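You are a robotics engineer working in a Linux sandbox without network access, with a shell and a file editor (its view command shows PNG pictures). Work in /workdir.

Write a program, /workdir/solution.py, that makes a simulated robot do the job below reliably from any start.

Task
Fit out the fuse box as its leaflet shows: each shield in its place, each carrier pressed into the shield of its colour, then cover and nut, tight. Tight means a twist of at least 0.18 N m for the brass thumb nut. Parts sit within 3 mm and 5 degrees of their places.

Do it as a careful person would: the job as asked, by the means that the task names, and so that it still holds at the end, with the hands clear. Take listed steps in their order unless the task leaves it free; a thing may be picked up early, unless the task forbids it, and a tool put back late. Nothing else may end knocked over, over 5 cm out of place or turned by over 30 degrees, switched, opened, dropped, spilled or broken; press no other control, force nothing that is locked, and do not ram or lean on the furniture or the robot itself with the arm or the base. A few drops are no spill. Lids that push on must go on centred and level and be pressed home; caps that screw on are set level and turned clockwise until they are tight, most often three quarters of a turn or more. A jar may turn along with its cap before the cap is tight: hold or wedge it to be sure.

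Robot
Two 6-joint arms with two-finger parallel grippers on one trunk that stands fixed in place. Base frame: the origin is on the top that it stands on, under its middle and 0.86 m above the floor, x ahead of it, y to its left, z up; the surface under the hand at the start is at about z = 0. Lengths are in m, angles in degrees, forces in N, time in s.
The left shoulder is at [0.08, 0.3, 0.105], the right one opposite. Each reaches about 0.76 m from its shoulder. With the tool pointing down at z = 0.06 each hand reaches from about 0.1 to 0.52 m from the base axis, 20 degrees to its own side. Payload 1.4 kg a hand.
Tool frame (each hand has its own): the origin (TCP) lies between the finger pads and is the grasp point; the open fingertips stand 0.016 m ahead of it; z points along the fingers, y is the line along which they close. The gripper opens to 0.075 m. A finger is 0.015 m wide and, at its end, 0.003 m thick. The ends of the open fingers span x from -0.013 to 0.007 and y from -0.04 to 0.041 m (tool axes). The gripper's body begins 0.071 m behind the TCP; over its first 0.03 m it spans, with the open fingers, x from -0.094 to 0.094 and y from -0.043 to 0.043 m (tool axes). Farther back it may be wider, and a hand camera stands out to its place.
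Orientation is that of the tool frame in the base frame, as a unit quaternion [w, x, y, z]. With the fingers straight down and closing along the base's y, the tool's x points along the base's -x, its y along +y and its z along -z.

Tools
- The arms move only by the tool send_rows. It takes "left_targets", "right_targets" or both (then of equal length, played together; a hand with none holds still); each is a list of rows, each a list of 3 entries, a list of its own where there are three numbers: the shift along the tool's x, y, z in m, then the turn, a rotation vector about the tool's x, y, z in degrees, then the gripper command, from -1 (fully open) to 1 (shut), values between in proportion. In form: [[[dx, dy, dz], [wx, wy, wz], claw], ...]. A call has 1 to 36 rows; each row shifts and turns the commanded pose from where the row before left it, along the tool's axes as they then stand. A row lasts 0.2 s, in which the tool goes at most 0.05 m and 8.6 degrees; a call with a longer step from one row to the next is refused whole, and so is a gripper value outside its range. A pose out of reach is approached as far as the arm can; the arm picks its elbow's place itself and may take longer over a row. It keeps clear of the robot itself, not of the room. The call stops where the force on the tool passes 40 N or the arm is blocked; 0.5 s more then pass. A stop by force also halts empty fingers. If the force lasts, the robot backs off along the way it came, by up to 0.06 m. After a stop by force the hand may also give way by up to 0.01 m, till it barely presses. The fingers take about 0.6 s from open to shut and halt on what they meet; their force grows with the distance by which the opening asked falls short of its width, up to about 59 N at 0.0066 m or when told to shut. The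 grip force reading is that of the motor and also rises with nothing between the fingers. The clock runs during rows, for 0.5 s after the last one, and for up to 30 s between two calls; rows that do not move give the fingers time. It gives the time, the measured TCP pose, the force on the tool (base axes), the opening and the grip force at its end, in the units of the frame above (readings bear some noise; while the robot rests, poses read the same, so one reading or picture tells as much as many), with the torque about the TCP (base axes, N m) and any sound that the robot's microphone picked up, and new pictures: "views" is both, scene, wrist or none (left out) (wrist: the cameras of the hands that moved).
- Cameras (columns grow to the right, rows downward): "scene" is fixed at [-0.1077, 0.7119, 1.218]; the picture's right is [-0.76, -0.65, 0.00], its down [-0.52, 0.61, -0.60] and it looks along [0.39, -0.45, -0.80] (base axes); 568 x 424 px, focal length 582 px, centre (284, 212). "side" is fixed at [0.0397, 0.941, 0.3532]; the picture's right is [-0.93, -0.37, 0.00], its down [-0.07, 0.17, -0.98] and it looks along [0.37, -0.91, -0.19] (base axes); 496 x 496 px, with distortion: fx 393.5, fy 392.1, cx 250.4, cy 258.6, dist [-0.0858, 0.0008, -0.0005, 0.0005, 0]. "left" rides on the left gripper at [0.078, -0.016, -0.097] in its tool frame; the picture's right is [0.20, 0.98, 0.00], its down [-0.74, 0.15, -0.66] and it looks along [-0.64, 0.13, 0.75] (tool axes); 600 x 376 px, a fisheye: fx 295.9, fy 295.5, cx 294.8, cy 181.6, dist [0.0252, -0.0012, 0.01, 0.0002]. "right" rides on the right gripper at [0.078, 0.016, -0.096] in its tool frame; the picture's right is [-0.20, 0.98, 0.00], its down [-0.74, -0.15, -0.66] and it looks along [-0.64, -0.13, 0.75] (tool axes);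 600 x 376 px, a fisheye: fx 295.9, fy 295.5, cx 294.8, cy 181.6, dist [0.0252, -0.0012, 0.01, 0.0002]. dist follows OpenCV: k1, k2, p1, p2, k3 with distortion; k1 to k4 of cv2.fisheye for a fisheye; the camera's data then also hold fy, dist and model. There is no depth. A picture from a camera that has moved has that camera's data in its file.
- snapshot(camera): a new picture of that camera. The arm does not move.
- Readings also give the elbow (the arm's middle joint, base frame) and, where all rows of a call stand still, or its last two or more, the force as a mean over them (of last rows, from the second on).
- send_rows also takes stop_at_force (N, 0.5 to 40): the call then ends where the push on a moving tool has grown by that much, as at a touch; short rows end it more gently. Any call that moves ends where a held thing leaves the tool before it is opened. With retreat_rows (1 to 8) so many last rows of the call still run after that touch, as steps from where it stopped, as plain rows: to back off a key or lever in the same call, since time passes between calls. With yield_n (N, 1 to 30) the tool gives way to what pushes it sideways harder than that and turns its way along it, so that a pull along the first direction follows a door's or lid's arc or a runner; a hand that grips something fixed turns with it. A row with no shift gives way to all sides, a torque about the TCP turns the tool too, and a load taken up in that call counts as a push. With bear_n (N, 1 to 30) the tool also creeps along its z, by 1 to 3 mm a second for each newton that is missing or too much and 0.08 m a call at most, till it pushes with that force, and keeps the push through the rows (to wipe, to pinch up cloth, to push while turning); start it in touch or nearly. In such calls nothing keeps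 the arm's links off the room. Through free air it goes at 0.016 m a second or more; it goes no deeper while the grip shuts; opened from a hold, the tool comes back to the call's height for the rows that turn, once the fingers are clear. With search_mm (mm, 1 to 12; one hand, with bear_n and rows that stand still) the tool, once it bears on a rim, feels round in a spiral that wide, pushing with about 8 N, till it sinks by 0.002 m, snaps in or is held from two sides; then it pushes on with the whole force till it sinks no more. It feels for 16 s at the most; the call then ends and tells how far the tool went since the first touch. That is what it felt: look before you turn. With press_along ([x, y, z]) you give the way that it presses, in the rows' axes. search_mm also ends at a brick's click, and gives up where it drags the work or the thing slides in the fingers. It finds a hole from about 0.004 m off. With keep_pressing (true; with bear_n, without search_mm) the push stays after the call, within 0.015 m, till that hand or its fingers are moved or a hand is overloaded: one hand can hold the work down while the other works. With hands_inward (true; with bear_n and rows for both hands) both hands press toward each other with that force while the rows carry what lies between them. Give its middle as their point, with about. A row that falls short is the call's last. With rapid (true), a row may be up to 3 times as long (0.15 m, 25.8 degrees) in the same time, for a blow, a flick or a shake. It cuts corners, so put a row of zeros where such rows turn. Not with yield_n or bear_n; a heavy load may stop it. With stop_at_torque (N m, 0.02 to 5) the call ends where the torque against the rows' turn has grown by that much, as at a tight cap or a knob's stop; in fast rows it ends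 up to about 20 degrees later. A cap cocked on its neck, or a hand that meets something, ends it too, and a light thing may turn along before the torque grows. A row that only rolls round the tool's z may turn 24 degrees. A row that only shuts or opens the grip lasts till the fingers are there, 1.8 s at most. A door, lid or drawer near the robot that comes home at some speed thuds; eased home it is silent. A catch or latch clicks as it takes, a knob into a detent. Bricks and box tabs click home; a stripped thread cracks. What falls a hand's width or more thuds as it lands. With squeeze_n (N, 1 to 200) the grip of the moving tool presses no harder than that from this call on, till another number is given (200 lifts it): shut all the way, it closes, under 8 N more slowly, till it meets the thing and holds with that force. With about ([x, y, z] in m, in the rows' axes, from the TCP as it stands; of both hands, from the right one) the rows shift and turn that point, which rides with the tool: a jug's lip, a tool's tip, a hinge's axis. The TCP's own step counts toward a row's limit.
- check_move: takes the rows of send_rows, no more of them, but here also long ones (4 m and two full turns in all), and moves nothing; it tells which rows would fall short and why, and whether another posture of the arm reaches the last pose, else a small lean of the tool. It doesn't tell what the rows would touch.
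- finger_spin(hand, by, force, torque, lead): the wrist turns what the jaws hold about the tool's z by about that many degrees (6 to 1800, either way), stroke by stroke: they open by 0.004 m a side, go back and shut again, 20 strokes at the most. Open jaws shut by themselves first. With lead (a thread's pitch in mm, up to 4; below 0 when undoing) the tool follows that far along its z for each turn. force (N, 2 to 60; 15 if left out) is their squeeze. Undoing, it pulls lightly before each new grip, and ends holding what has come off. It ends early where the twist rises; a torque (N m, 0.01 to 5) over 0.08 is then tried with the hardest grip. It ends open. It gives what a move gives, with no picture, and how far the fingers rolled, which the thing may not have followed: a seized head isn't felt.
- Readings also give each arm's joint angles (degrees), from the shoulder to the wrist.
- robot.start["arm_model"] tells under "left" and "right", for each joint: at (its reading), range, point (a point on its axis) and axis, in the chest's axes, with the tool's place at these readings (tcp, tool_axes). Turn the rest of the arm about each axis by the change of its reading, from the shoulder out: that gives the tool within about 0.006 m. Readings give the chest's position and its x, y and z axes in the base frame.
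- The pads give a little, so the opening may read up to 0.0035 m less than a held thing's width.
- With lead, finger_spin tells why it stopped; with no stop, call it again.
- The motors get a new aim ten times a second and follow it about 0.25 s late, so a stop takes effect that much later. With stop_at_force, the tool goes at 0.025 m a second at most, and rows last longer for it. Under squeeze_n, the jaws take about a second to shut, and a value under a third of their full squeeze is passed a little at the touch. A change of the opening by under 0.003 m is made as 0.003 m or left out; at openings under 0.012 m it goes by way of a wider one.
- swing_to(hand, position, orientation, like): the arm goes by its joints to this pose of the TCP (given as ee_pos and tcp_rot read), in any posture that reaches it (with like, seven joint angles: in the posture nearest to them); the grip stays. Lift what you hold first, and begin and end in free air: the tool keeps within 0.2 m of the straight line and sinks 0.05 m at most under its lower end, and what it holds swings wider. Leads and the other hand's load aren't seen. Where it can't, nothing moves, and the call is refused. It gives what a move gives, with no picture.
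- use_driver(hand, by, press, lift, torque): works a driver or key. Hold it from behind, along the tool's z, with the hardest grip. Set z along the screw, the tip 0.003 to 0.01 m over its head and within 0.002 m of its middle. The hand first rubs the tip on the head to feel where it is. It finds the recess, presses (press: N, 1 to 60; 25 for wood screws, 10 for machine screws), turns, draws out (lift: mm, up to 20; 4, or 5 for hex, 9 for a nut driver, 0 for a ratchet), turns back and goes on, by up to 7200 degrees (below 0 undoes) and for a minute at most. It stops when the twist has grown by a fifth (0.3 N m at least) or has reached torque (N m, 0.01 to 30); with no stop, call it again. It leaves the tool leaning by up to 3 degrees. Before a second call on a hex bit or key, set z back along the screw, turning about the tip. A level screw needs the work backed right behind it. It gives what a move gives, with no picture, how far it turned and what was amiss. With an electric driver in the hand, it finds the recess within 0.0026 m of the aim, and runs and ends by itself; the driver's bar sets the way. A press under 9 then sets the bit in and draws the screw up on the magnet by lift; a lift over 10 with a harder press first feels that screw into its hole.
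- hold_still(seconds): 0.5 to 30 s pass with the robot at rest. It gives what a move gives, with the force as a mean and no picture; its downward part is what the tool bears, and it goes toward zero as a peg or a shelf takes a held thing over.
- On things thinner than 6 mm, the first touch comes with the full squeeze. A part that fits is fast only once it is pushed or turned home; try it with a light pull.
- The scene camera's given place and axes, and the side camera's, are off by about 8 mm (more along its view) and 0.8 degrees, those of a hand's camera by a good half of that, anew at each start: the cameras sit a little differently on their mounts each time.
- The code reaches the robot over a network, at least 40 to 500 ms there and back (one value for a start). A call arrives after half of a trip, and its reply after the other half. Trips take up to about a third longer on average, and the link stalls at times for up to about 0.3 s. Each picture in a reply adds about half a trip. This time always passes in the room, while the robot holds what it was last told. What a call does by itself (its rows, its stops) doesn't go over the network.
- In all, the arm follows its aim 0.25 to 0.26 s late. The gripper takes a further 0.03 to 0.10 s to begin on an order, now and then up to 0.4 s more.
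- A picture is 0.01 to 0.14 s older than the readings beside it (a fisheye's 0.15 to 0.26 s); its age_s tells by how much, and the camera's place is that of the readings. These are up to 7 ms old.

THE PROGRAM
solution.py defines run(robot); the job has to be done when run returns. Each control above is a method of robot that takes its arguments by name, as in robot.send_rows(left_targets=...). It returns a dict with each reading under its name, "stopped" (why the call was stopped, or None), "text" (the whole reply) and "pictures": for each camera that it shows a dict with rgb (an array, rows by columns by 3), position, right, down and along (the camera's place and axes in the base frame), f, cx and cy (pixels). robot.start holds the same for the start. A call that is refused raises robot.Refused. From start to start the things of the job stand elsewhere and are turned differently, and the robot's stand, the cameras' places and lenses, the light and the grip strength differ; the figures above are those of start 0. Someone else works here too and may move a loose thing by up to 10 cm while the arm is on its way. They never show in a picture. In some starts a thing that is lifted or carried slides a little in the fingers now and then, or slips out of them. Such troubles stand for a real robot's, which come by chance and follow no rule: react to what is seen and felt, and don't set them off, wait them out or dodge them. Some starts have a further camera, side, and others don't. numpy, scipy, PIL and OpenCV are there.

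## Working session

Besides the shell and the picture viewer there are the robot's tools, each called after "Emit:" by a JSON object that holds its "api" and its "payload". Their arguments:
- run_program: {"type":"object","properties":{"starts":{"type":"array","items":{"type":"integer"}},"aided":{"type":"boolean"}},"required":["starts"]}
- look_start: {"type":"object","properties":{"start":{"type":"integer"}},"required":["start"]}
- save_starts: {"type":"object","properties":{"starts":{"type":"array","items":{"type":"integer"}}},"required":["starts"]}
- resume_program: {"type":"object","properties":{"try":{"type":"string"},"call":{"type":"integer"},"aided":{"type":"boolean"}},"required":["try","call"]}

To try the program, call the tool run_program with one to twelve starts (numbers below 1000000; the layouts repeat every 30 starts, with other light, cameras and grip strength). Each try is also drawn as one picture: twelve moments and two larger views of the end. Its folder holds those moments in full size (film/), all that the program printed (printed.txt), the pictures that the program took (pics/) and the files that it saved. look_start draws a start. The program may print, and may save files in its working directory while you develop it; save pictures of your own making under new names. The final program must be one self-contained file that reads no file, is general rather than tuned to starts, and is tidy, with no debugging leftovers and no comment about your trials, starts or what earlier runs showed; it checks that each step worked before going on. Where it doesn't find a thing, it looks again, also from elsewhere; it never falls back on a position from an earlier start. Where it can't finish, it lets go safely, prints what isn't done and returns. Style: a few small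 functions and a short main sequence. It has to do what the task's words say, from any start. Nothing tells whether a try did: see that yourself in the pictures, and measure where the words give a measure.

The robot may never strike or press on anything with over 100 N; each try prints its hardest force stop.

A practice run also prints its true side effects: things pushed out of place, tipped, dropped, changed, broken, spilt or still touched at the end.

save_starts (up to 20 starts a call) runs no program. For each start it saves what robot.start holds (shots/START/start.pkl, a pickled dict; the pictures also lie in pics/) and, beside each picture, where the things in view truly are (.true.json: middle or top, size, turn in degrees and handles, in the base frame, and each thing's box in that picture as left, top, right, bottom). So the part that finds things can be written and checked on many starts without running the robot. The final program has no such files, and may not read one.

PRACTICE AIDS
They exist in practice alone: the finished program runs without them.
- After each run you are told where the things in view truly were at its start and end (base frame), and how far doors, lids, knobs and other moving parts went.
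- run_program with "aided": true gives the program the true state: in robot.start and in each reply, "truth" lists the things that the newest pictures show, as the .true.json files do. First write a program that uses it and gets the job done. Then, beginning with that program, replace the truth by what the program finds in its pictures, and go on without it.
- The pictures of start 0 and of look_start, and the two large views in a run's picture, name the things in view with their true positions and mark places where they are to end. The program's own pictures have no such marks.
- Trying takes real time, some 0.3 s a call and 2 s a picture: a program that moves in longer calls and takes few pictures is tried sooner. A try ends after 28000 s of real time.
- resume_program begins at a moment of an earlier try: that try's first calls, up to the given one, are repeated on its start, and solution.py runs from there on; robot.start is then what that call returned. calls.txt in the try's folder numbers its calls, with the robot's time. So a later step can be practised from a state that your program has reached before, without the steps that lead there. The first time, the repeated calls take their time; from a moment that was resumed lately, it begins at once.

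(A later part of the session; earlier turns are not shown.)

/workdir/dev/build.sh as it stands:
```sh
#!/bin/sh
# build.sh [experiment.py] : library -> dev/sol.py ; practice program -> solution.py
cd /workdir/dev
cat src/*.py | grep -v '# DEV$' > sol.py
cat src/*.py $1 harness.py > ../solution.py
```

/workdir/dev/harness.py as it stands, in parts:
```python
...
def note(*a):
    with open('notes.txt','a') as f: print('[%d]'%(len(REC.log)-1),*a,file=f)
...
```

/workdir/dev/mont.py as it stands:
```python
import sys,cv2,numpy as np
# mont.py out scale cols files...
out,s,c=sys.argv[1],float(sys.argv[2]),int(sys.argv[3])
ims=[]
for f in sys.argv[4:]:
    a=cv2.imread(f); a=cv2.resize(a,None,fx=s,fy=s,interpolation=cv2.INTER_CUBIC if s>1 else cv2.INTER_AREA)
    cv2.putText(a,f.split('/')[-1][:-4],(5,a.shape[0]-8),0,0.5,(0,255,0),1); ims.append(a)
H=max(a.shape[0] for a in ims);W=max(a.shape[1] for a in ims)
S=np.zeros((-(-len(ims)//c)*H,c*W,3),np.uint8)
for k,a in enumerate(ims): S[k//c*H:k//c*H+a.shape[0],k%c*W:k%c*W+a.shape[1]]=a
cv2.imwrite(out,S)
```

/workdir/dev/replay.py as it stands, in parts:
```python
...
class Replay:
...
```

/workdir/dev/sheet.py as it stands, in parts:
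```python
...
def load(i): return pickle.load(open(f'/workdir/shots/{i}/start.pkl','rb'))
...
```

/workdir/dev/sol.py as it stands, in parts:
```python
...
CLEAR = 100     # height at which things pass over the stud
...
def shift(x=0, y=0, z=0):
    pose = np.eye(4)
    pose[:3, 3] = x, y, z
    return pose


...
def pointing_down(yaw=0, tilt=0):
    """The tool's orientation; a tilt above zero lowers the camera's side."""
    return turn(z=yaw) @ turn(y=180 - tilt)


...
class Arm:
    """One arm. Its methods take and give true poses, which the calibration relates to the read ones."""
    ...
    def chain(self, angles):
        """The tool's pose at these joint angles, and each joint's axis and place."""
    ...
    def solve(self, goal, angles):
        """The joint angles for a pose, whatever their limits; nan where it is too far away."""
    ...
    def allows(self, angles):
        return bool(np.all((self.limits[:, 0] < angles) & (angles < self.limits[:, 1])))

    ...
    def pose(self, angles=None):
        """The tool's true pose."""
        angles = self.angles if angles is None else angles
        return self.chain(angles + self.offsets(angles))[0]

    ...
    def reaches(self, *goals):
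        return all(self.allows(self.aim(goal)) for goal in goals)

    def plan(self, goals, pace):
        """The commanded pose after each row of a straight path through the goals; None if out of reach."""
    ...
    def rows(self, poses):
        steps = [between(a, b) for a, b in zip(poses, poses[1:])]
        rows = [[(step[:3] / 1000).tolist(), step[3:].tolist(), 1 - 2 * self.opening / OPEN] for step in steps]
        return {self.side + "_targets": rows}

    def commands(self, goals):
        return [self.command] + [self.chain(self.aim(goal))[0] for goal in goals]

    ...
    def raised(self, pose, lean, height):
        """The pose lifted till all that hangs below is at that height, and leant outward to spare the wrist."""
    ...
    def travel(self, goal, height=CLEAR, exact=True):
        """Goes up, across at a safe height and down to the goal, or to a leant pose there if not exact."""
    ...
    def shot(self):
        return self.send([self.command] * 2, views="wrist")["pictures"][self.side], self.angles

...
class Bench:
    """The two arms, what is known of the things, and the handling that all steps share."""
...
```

View /workdir/dev/t.png

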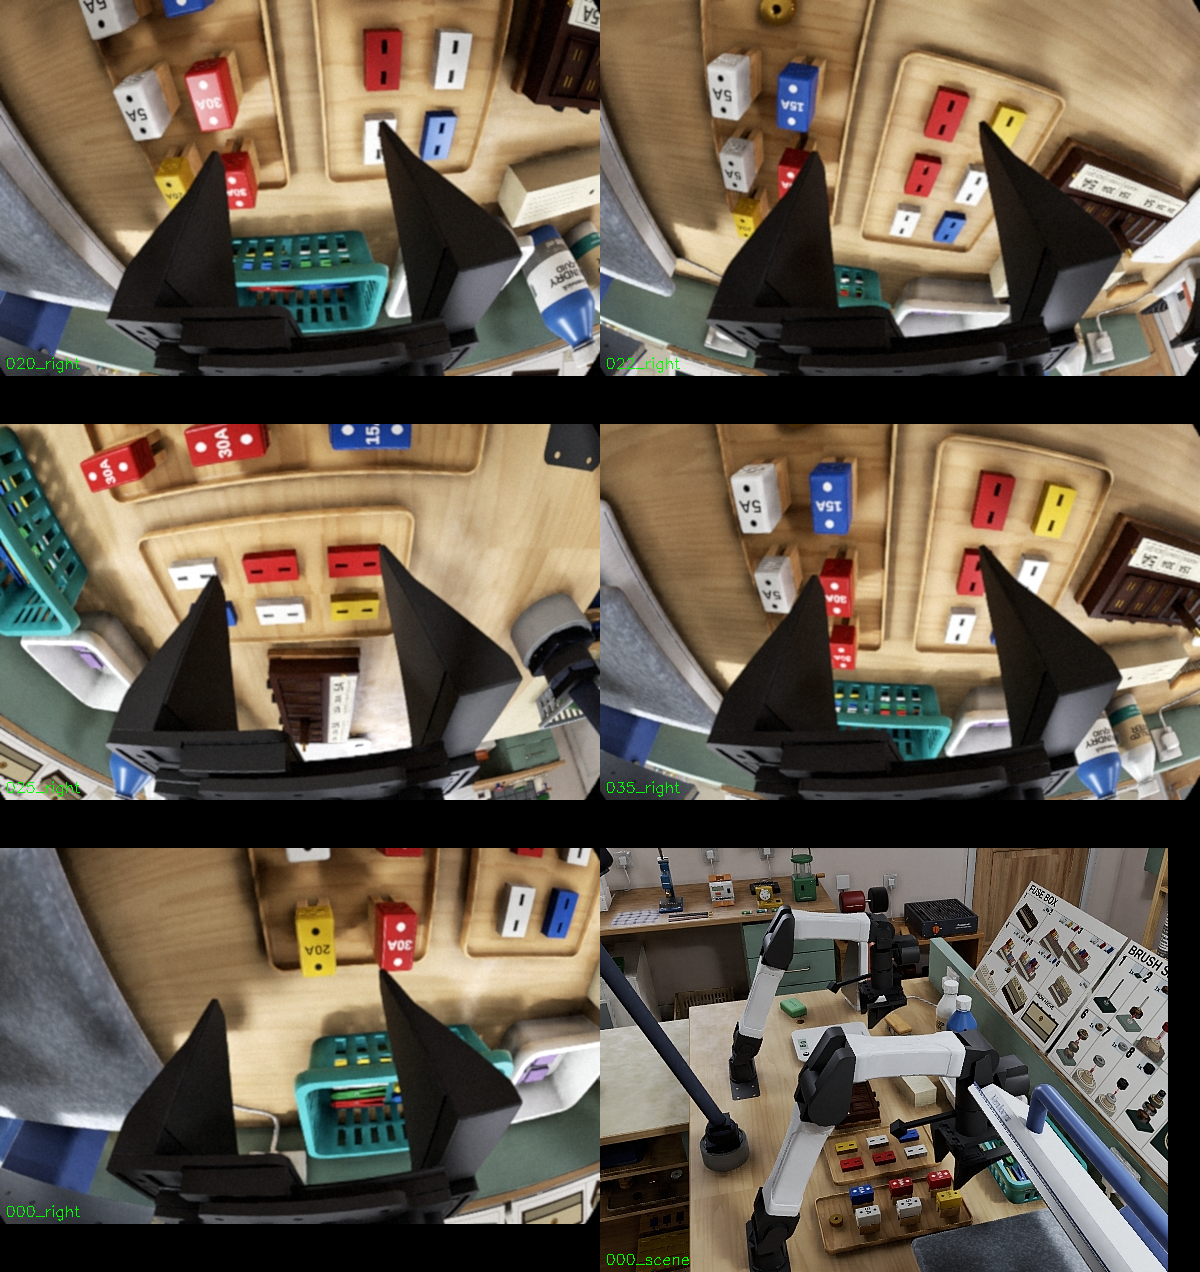

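```bash
cd /workdir/dev; cat > t26.py <<'E'
from common import *
R=Replay('022_start19');arms=[Arm(R,'left'),Arm(R,'right')]
r=arms[1];print(r.limits.T)
for p in [(200,-300,430,0,70),(200,-360,400,-25,60),(160,-400,380,-50,50),(240,-330,400,0,60),(240,-250,320,0,50),(230,-330,450,0,75),(200,-340,380,0,50),
  (400,-220,130,0,0),(215,-200,135,0,-10),(215,-200,120,0,-20),(200,-200,125,-60,0),(220,-200,125,-90,0),(260,-200,125,-90,0),(320,-200,125,-90,0),(200,-170,125,-45,0),(190,-200,125,0,0),(170,-190,125,10,0)]:
    T=shift(*p[:3])@pointing_down(*p[3:]);a=r.solve(T,r.zero);print(p,a,r.allows(a),r.chain(a)[2][2],r.chain(a)[2][3],(T@r.mount)[:3,3])
E
python3 t26.py; python3 - <<'E'
import pickle
L=pickle.load(open('/workdir/runs/022_start19/log.pkl','rb'))
print(L[30][2]['text'][:900])
for i,(n,k,r) in enumerate(L[:30]):
    for t in r.get('truth',[]):
        if t['name'].endswith('base'): print(i,r['time'],r.get('left_ee_pos'),t['centre'],t['yaw'])
E
```

```text
[[-146.5  -86.5   20.   -86.5    3.5 -116.5]
 [ 171.5  116.5  173.5   86.5  176.5  116.5]]
(200, -300, 430, 0, 70) [  0.4 -38.3  68.9  79.4  90.4   0.1] True [ -83.9 -300.9  312.1] [ -10.8 -300.5  553.5] [  83.  -283.2  389. ]
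(200, -360, 400, -25, 60) [-16.  -33.8  69.4  84.7  97.8   4.6] True [ -62.1 -265.1  324.4] [  28.  -290.9  558.6] [  96.2 -293.1  380. ]
(160, -400, 380, -50, 50) [-33.5 -29.   65.1  95.1 102.6  10.8] False [ -30.1 -240.4  336. ] [  49.9 -293.3  569.3] [  93.2 -294.3  381.5]
(240, -330, 400, 0, 60) [-27.3 -29.2  69.3  82.9  66.6 -14.5] True [ -36.7 -250.1  335.6] [  62.8 -301.5  561.5] [ 117.7 -313.2  380. ]
(240, -250, 320, 0, 50) [ 31.7 -33.6  89.3  78.9 113.7  21.7] True [ -47.4 -366.3  324.9] [  96.  -277.7  512.5] [ 116.1 -233.2  321.5]
(230, -330, 450, 0, 75) [-55.2 -31.4  65.4  81.2  37.5 -20.4] True [  -7.2 -203.3  330.3] [  42.5 -275.   567. ] [ 117.  -313.2  399. ]
(200, -340, 380, 0, 50) [-44.3 -24.6  61.6 102.6  57.6 -32.1] False [  -4.5 -237.1  345. ] [  66.5 -306.4  576.9] [  76.1 -323.2  381.5]
(400, -220, 130, 0, 0) [11.8 27.5 69.1 83.3 90.  11.8] True [ 198.9 -271.   339.2] [ 444.  -220.   370.3] [ 321.5 -203.2  225.9]
(215, -200, 135, 0, -10) [ 23.7  -2.6 107.4  84.4  86.   23.4] True [  67.1 -296.8  368.8] [ 298.  -195.2  364.2] [ 154.4 -183.2  243.1]
(215, -200, 120, 0, -20) [ 21.5   5.8 106.3  86.7  82.8  20.4] False [ 103.1 -282.9  367.7] [ 335.2 -191.3  331.3] [ 174.  -183.2  237. ]
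(200, -200, 125, -60, 0) [ 20.9 -21.8 122.1  79.7  90.   80.9] True [ -13.2 -327.9  350.1] [ 222.  -238.1  365.3] [ 175.3 -123.6  220.9]
(220, -200, 125, -90, 0) [ 19.3 -22.7 122.7  80.1  90.  109.3] True [ -17.5 -327.1  348.6] [ 220.  -243.9  365.3] [ 236.8 -121.5  220.9]
(260, -200, 125, -90, 0) [ 15.6 -14.1 116.9  77.2  90.  105.6] True [  17.2 -311.9  361.1] [ 260.  -243.9  365.3] [ 276.8 -121.5  220.9]
(320, -200, 125, -90, 0) [ 12.2  -1.3 105.9  75.4  90.  102.2] True [  73.5 -297.1  369. ] [ 320.  -243.9  365.3] [ 336.8 -121.5  220.9]
(200, -170, 125, -45, 0) [ 30.  -16.4 118.5  77.8  90.   75. ] True [  12.8 -327.2  358.4] [ 231.1 -201.1  365.3] [ 156.4 -102.6  220.9]
(190, -200, 125, 0, 0) [ 29.9 -15.7 118.   77.6  90.   29.9] True [  15.3 -325.6  359.2] [ 233.9 -200.   365.3] [ 111.5 -183.2  220.9]
(170, -190, 125, 10, 0) [ 37.5 -17.3 119.2  78.1  90.   27.5] True [  13.2 -335.8  357. ] [ 213.3 -182.4  365.3] [  89.8 -187.1  220.9]
time: 89.9
left_ee_pos: [0.2065, -0.0904, 0.1235]
left_tcp_rot: [0.078, 0.7, 0.709, -0.045]
left_contact_force: [-0.9, 2.8, -1.4]
left_moment: [-0.01, -0.01, -0.01]
left_grip_width: 0.0528
left_grip_force: 0.1
left_joint angles: [71.0, 33.6, 0.0, 60.4, 75.6, 89.4, -18.1]
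left_elbow: [0.1141, 0.1431, 0.3249]
left hand out of reach, approached as far as the arm can: row 14 (row 14: the arm would meet the other arm; short by 0.029 m and 1.0 degrees)
right_ee_pos: [0.246, -0.2444, 0.33]
right_tcp_rot: [0.439, 0.013, 0.898, 0.009]
right_contact_force: [0.6, -2.1, -0.2]
right_moment: [0.01, 0.02, 0.07]
right_grip_width: 0.0752
right_grip_force: 0.0
right_joint angles: [33.2, -32.7, 0.0, 87.7, 77.8, 115.4, 23.7]
right_elbow: [-0.0432, -0.3669, 0.3269]
left joints allow a turn about the tool's z of: [100.0, 0.0]
chest position: [-0.0001, 0.0, 0.105]
chest axes: [[1.0, 0.0, 0.0], [0.0, 1.0, 0.0],
0 0.0 [0.3996, 0.2974, 0.1204] [0.199, 0.139, 0.044] -83.0
1 1.9 [0.3997, 0.2194, 0.1304] [0.199, 0.139, 0.044] -83.0
2 2.9 [0.3998, 0.2194, 0.1304] [0.199, 0.139, 0.044] -83.0
3 5.3 [0.3009, 0.1898, 0.1588] [0.199, 0.139, 0.044] -83.0
4 6.4 [0.301, 0.1899, 0.1589] [0.199, 0.139, 0.044] -83.0
5 8.6 [0.2251, 0.1995, 0.1615] [0.199, 0.139, 0.044] -83.0
6 9.6 [0.2251, 0.1996, 0.1614] [0.199, 0.139, 0.044] -83.0
7 13.5 [0.2692, 0.1713, 0.1354] [0.259, 0.131, 0.044] -87.0
8 14.5 [0.2692, 0.1714, 0.1354] [0.259, 0.131, 0.044] -87.0
9 17.1 [0.3004, 0.0308, 0.1254] [0.259, 0.131, 0.044] -87.0
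10 18.1 [0.3003, 0.031, 0.1251] [0.259, 0.131, 0.044] -87.0
11 21.6 [0.289, 0.0198, 0.1309] [0.259, 0.131, 0.044] -87.0
12 22.6 [0.289, 0.0198, 0.1309] [0.259, 0.131, 0.044] -87.0
13 25.8 [0.2806, 0.2816, 0.1338] [0.259, 0.131, 0.044] -87.0
14 26.9 [0.2804, 0.2817, 0.1338] [0.259, 0.131, 0.044] -87.0
15 29.4 [0.2803, 0.2817, 0.1338] [0.259, 0.131, 0.044] -87.0
16 30.5 [0.2803, 0.2817, 0.1338] [0.259, 0.131, 0.044] -87.0
17 32.9 [0.2803, 0.2817, 0.1337] [0.259, 0.131, 0.044] -87.0
18 33.9 [0.2803, 0.2817, 0.1337] [0.259, 0.131, 0.044] -87.0
19 37.3 [0.2802, 0.2817, 0.1337] [0.259, 0.131, 0.044] -87.0
20 38.4 [0.2802, 0.2817, 0.1337] [0.259, 0.131, 0.044] -87.0
21 40.6 [0.2802, 0.2817, 0.1337] [0.259, 0.131, 0.044] -87.0
22 41.6 [0.2802, 0.2817, 0.1337] [0.259, 0.131, 0.044] -87.0
23 44.2 [0.2801, 0.2817, 0.1337] [0.259, 0.131, 0.044] -87.0
24 45.3 [0.2801, 0.2817, 0.1337] [0.259, 0.131, 0.044] -87.0
25 48.1 [0.2801, 0.2816, 0.1337] [0.259, 0.131, 0.044] -87.0
26 49.1 [0.2801, 0.2816, 0.1337] [0.259, 0.131, 0.044] -87.0
27 52.1 [0.2801, 0.2816, 0.1337] [0.259, 0.131, 0.044] -87.0
28 53.2 [0.2801, 0.2816, 0.1337] [0.259, 0.131, 0.044] -87.0
29 86.2 [0.2802, 0.2815, 0.1338] [0.259, 0.131, 0.044] -87.0
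```

```bash
cd /workdir/; ls shots | tr '\n' ' '; python3 dev/mont.py dev/t.png 1.15 2 runs/022_start3/pics/000_scene.png runs/022_start19/pics/000_scene.png runs/022_start3/pics/000_side.png runs/022_start4/pics/000_side.png 2>&1 | tail -1; ls runs/022_start*/pics/000_side.png
```

```text
0 1 10 11 12 13 14 15 16 17 18 19 2 20 21 22 23 24 25 26 27 28 29 3 4 5 6 7 8 9 runs/022_start1/pics/000_side.png
runs/022_start19/pics/000_side.png
runs/022_start3/pics/000_side.png
runs/022_start4/pics/000_side.png
```

View /workdir/dev/t.png

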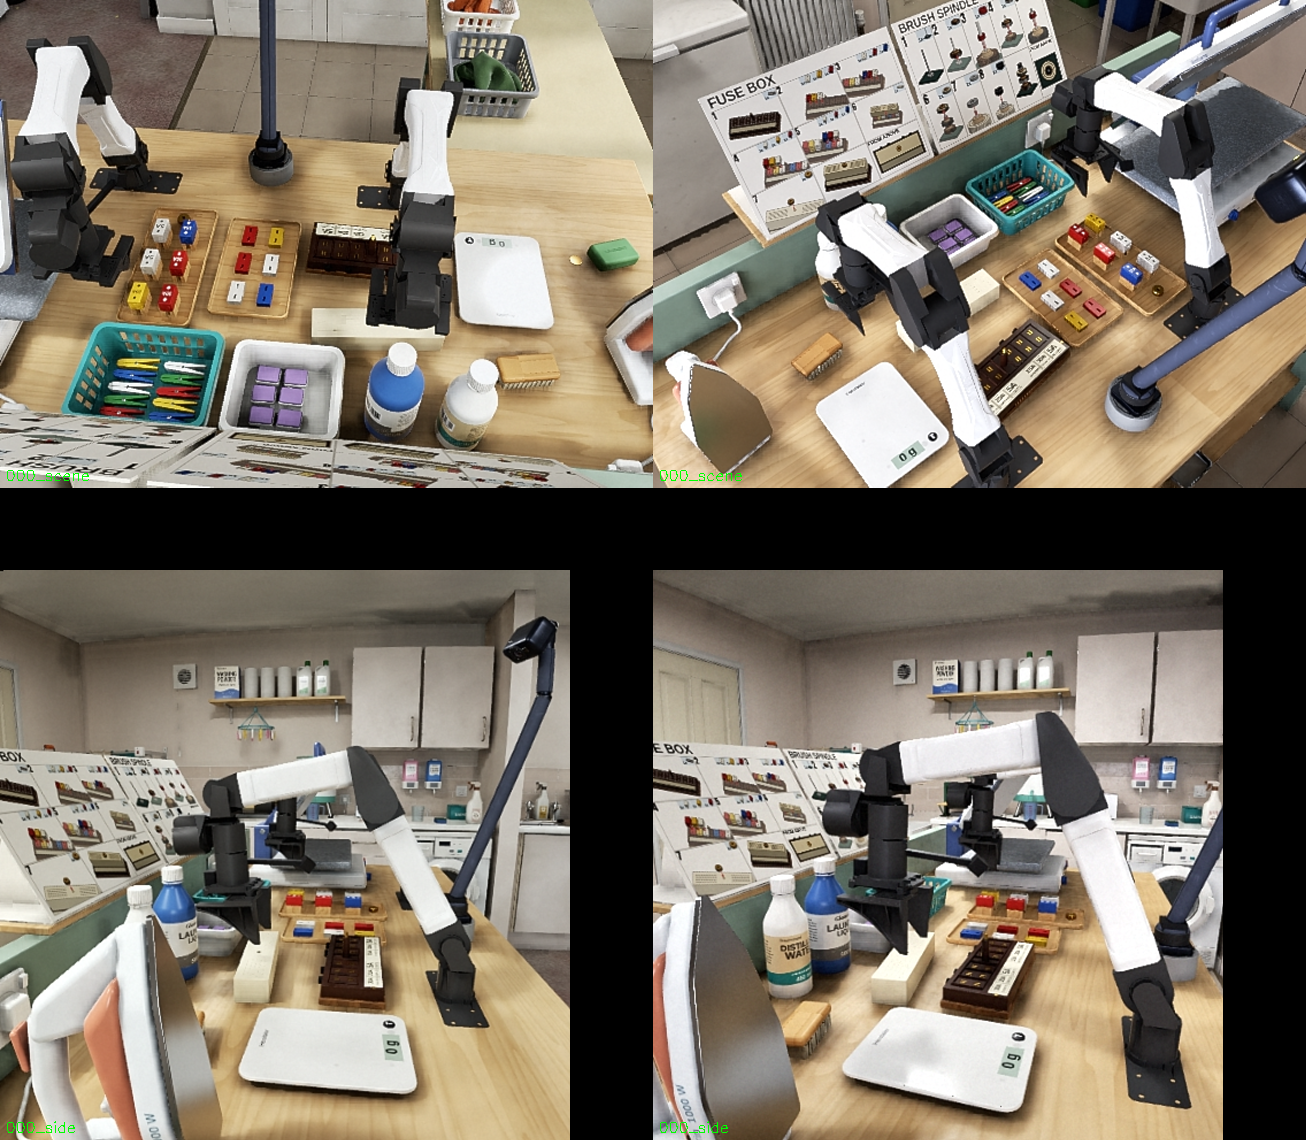

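```bash
cd /workdir/dev; cat > x12.py <<'E'

def run(robot):
    b=Bench(robot);L,R=b.arms
    import re
    def test(arm,pts,yaw):
        out=[]
        for x,y in pts:
            T=shift(x,y,20)@pointing_down(yaw,0)
            for tilt in range(0,30,4):
                T=shift(x,y,20)@pointing_down(yaw,tilt)
                if arm.reaches(T,shift(z=34)@T): break
            for lean in range(0,45,4):
                path=[arm.raised(arm.pose(),lean,CLEAR+45),arm.raised(T,lean,CLEAR+45),T]
                if arm.plan(path,35) is not None: break
            t=robot.check_move(**arm.rows(arm.commands(path)))['text']
            out.append('%s:%s'%((x,y),'ok' if 'fall short' not in t else re.findall(r'row \d|would meet[^;]*|short by [\d.]+',t)))
        note(arm.side,*out)
    for p in [(400,-220,130,0,0),(330,-180,125,0,0),(170,-190,125,10,0),(200,-200,125,-60,0),(260,-190,125,-90,0),(340,-190,125,-90,0)]:
        try: R.travel(shift(*p[:3])@pointing_down(*p[3:]),exact=False);R.shot();note('lookout',p,R.pose()[:3,3])
        except Amiss as e: note('lookout',p,e,REC.log[-1][2]['text'][-600:])
    for p in [(240,-250,320,0,50),(230,-300,400,0,60),(200,-300,430,0,70),(200,-360,400,-25,60),(190,-400,400,-45,65)]:
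        try: R.travel(shift(*p[:3])@pointing_down(*p[3:]),exact=False)
        except (Amiss,Stuck) as e: note('park',p,e);continue
        note('park',p,R.pose()[:3,3],R.angles)
        test(L,[(194,-113),(194,-150),(160,-130),(265,-113),(265,-150),(200,-180)],-90)
    robot.snapshot(camera='scene')
    for p in [(240,340,320,0,50),(200,300,430,0,70),(200,360,400,25,60),(190,400,400,45,65)]:
        try: L.travel(shift(*p[:3])@pointing_down(*p[3:]),exact=False)
        except (Amiss,Stuck) as e: note('park',p,e);continue
        note('park',p,L.pose()[:3,3],L.angles)
        test(R,[(200,110),(200,160),(240,160),(300,160),(200,200),(260,220)],90)
E
./build.sh x12.py
```

```text
(no output)
```

Emit:
{"api": "run_program", "payload": {"starts": [3,19], "aided": true}}

```text
start 3: the program ran to its end; ended at 43 s after 70 calls; force stops 0; side effects: none; picture: runs/023_start3/film.png
truly, at the start (base frame, m): fuse box base middle [0.237, 0.237, 0.044], turned -92.0 degrees; red fuse shield middle [0.28, -0.013, 0.01], turned -90.0 degrees; yellow fuse shield middle [0.208, 0.042, 0.01], turned -90.0 degrees; white fuse shield middle [0.352, -0.013, 0.01], turned -90.0 degrees; blue fuse shield middle [0.352, 0.042, 0.01], turned -90.0 degrees; red fuse shield middle [0.208, -0.013, 0.01], turned -90.0 degrees; white fuse shield middle [0.28, 0.042, 0.01], turned -90.0 degrees; fuse box cover middle [0.415, 0.253, 0.023], turned -85.0 degrees; red fuse carrier middle [0.315, -0.128, 0.029], turned -89.0 degrees; yellow fuse carrier middle [0.396, -0.181, 0.029], turned -89.0 degrees; white fuse carrier middle [0.236, -0.184, 0.029], turned -89.0 degrees; blue fuse carrier middle [0.235, -0.129, 0.029], turned -89.0 degrees; red fuse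 carrier middle [0.395, -0.126, 0.029], turned -89.0 degrees; white fuse carrier middle [0.316, -0.183, 0.029], turned -89.0 degrees; brass thumb nut middle [0.178, -0.158, 0.011], turned -89.0 degrees; carrier tray middle [0.29, -0.156, 0.013], turned -89.0 degrees
truly, at the end (base frame, m): fuse box base middle [0.237, 0.237, 0.044], turned -92.0 degrees; red fuse shield middle [0.28, -0.013, 0.01], turned -90.0 degrees; yellow fuse shield middle [0.208, 0.042, 0.01], turned -90.0 degrees; white fuse shield middle [0.352, -0.013, 0.01], turned -90.0 degrees; blue fuse shield middle [0.352, 0.042, 0.01], turned -90.0 degrees; red fuse shield middle [0.208, -0.013, 0.01], turned -90.0 degrees; white fuse shield middle [0.28, 0.042, 0.01], turned -90.0 degrees; fuse box cover middle [0.415, 0.253, 0.023], turned -85.0 degrees; red fuse carrier middle [0.315, -0.128, 0.029], turned -89.0 degrees; yellow fuse carrier middle [0.396, -0.181, 0.029], turned -89.0 degrees; white fuse carrier middle [0.236, -0.184, 0.029], turned -89.0 degrees; blue fuse carrier middle [0.235, -0.129, 0.029], turned -89.0 degrees; red fuse carrier middle [0.395, -0.126, 0.029], turned -89.0 degrees; white fuse carrier middle [0.316, -0.183, 0.029], turned -89.0 degrees; brass thumb nut middle [0.178, -0.158, 0.011], turned -89.0 degrees; steam press head middle [0.42, -0.57, 0.308], turned to 54.8 degrees (shut 0.0, open 55.0)
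truly, parts that move: steam press head turns from 0 (shut) to 55 (open) degrees: 54.8 at the start, 54.8 to 54.8 on the way, 54.8 at the end
calls 71 cpu 5 real 45

start 19: the program ran to its end; ended at 64 s after 70 calls; force stops 0; side effects: none; picture: runs/023_start19/film.png
truly, at the start (base frame, m): fuse box base middle [0.199, 0.139, 0.044], turned -83.0 degrees; red fuse shield middle [0.28, -0.113, 0.01], turned -90.0 degrees; yellow fuse shield middle [0.208, -0.058, 0.01], turned -90.0 degrees; white fuse shield middle [0.352, -0.113, 0.01], turned -90.0 degrees; blue fuse shield middle [0.352, -0.058, 0.01], turned -90.0 degrees; red fuse shield middle [0.208, -0.113, 0.01], turned -90.0 degrees; white fuse shield middle [0.28, -0.058, 0.01], turned -90.0 degrees; fuse box cover middle [0.395, 0.135, 0.023], turned -90.0 degrees; red fuse carrier middle [0.29, -0.223, 0.029], turned -89.0 degrees; yellow fuse carrier middle [0.371, -0.276, 0.029], turned -89.0 degrees; white fuse carrier middle [0.211, -0.28, 0.029], turned -89.0 degrees; blue fuse carrier middle [0.21, -0.225, 0.029], turned -89.0 degrees; red fuse carrier middle [0.37, -0.221, 0.029], turned -89.0 degrees; white fuse carrier middle [0.291, -0.278, 0.029], turned -89.0 degrees; brass thumb nut middle [0.153, -0.254, 0.011], turned -89.0 degrees; nail brush middle [0.47, 0.41, 0.018], turned 100.0 degrees
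truly, at the end (base frame, m): fuse box base middle [0.199, 0.139, 0.044], turned -83.0 degrees; red fuse shield middle [0.28, -0.113, 0.01], turned -90.0 degrees; yellow fuse shield middle [0.208, -0.058, 0.01], turned -90.0 degrees; white fuse shield middle [0.352, -0.113, 0.01], turned -90.0 degrees; blue fuse shield middle [0.352, -0.058, 0.01], turned -90.0 degrees; red fuse shield middle [0.208, -0.113, 0.01], turned -90.0 degrees; white fuse shield middle [0.28, -0.058, 0.01], turned -90.0 degrees; fuse box cover middle [0.395, 0.135, 0.023], turned -90.0 degrees; red fuse carrier middle [0.29, -0.223, 0.029], turned -89.0 degrees; yellow fuse carrier middle [0.371, -0.276, 0.029], turned -89.0 degrees; white fuse carrier middle [0.211, -0.28, 0.029], turned -89.0 degrees; blue fuse carrier middle [0.21, -0.225, 0.029], turned -89.0 degrees; red fuse carrier middle [0.37, -0.221, 0.029], turned -89.0 degrees; white fuse carrier middle [0.291, -0.278, 0.029], turned -89.0 degrees; brass thumb nut middle [0.153, -0.254, 0.011], turned -89.0 degrees; steam press head middle [0.42, -0.67, 0.308], turned to 54.8 degrees (shut 0.0, open 55.0)
truly, parts that move: peg jaw turns from 0 (shut) to 17 (open) degrees: -0 at the start, -0 to -0 on the way, -0 at the end; kitchen scale tare button slides from 0 (shut) to 2 (open) mm: -0 at the start, -0 to -0 on the way, -0 at the end; steam press head turns from 0 (shut) to 55 (open) degrees: 54.8 at the start, 54.8 to 54.8 on the way, 54.8 at the end
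calls 71 cpu 5 real 58
```

```bash
cd /workdir/runs; cat 023_start3/notes.txt | cut -c1-420; echo; cat 023_start19/notes.txt | grep -A1 lookout | cut -c1-300; cd 023_start19; python3 ../../dev/mont.py /workdir/dev/t.png 0.8 3 $(ls pics/*_right.png | tail -6) $(ls ../023_start3/pics/*_right.png | tail -4) $(ls pics/*scene.png | tail -1)
```

```text
[2] lookout (400, -220, 130, 0, 0) [ 400.8 -219.1  129.5]
[4] lookout (330, -180, 125, 0, 0) [ 330.8 -178.3  123.1]
[6] lookout (170, -190, 125, 10, 0) [ 171.  -189.3  128.2]
[8] lookout (200, -200, 125, -60, 0) [ 201.5 -199.7  125.1]
[10] lookout (260, -190, 125, -90, 0) [ 259.8 -191.3  125.5]
[12] lookout (340, -190, 125, -90, 0) [ 339.8 -189.7  124.8]
[13] park (240, -250, 320, 0, 50) [ 240.  -252.1  319.2] [ 30.5 -33.8  89.4  78.8 113.   21.2]
[19] left (194, -113):['row 2', 'row 2', 'would meet the other arm', 'short by 0.021'] (194, -150):['row 2', 'row 2', 'would meet the other arm', 'short by 0.047'] (160, -130):['row 2', 'row 2', 'would meet the other arm', 'short by 0.032'] (265, -113):ok (265, -150):['row 3', 'row 3', 'would meet the other arm', 'short by 0.106'] (200, -180):['row 2', 'row 2', 'would meet the other arm', 'short by 0.061']
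[20] park (230, -300, 400, 0, 60) [ 231.8 -301.5  398.9] [ -1.  -32.4  71.2  81.   89.5  -0.2]
[26] left (194, -113):ok (194, -150):ok (160, -130):ok (265, -113):ok (265, -150):ok (200, -180):ok
[27] park (200, -300, 430, 0, 70) [ 199.8 -301.3  424.5] [ -2.7 -43.4  76.4  73.5  88.1  -0.4]
[33] left (194, -113):ok (194, -150):ok (160, -130):ok (265, -113):ok (265, -150):ok (200, -180):ok
[34] park (200, -360, 400, -25, 60) [ 198.9 -363.4  398.6] [-15.8 -42.9  81.2  73.4  99.1   4.3]
[40] left (194, -113):ok (194, -150):ok (160, -130):ok (265, -113):ok (265, -150):ok (200, -180):ok
[41] park (190, -400, 400, -45, 65) [ 192.7 -399.8  398. ] [-11.5 -36.6  76.4  79.  119.4  15.3]
[47] left (194, -113):ok (194, -150):ok (160, -130):ok (265, -113):ok (265, -150):ok (200, -180):ok
[49] park (240, 340, 320, 0, 50) [241.9 339.3 318.6] [-25.2 -34.9  90.5  77.2  71.1 -16.7]
[55] right (200, 110):['row 1', 'row 1', 'short by 0.006'] (200, 160):['row 1', 'row 1', 'short by 0.006'] (240, 160):['row 1', 'row 1', 'short by 0.006'] (300, 160):['row 1', 'row 1', 'short by 0.006'] (200, 200):['row 1', 'row 1', 'short by 0.006'] (260, 220):['row 1', 'row 1', 'short by 0.006']
[56] STOPPED left out of reach 75.0 [-0.1 -0.3  1. ]
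[56] park (200, 300, 430, 0, 70) the left arm was stopped on its way
[57] park (200, 360, 400, 25, 60) [208.  364.  407.8] [-15.  -33.9  70.   81.6  99.5   5.4]
[63] right (200, 110):['row 1', 'row 1', 'short by 0.006'] (200, 160):['row 1', 'row 1', 'short by 0.006'] (240, 160):['row 1', 'row 1', 'short by 0.006'] (300, 160):['row 1', 'row 1', 'short by 0.006'] (200, 200):['row 1', 'row 1', 'short by 0.006'] (260, 220):['row 1', 'row 1', 'short by 0.006']
[64] park (190, 400, 400, 45, 65) [194.2 401.4 403.2] [-10.4 -36.1  75.6  78.6 120.9  15.3]
[70] right (200, 110):['row 1', 'row 1', 'short by 0.006'] (200, 160):['row 1', 'row 1', 'short by 0.006'] (240, 160):['row 1', 'row 1', 'short by 0.006'] (300, 160):['row 1', 'row 1', 'short by 0.006'] (200, 200):['row 1', 'row 1', 'short by 0.006'] (260, 220):['row 1', 'row 1', 'short by 0.006']

[2] lookout (400, -220, 130, 0, 0) [ 400.7 -219.5  130.1]
[4] lookout (330, -180, 125, 0, 0) [ 329.  -179.8  123.3]
[6] lookout (170, -190, 125, 10, 0) [ 169.8 -190.2  127.1]
[8] lookout (200, -200, 125, -60, 0) [ 200.  -200.1  124.6]
[10] lookout (260, -190, 125, -90, 0) [ 259.  -190.7  124.3]
[12] lookout (340, -190, 125, -90, 0) [ 340.6 -190.5  123.9]
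[13] park (240, -250, 320, 0, 50) [ 239.8 -251.4  319.8] [ 31.4 -33.6  89.2  79.1 113.9  21.9]
```

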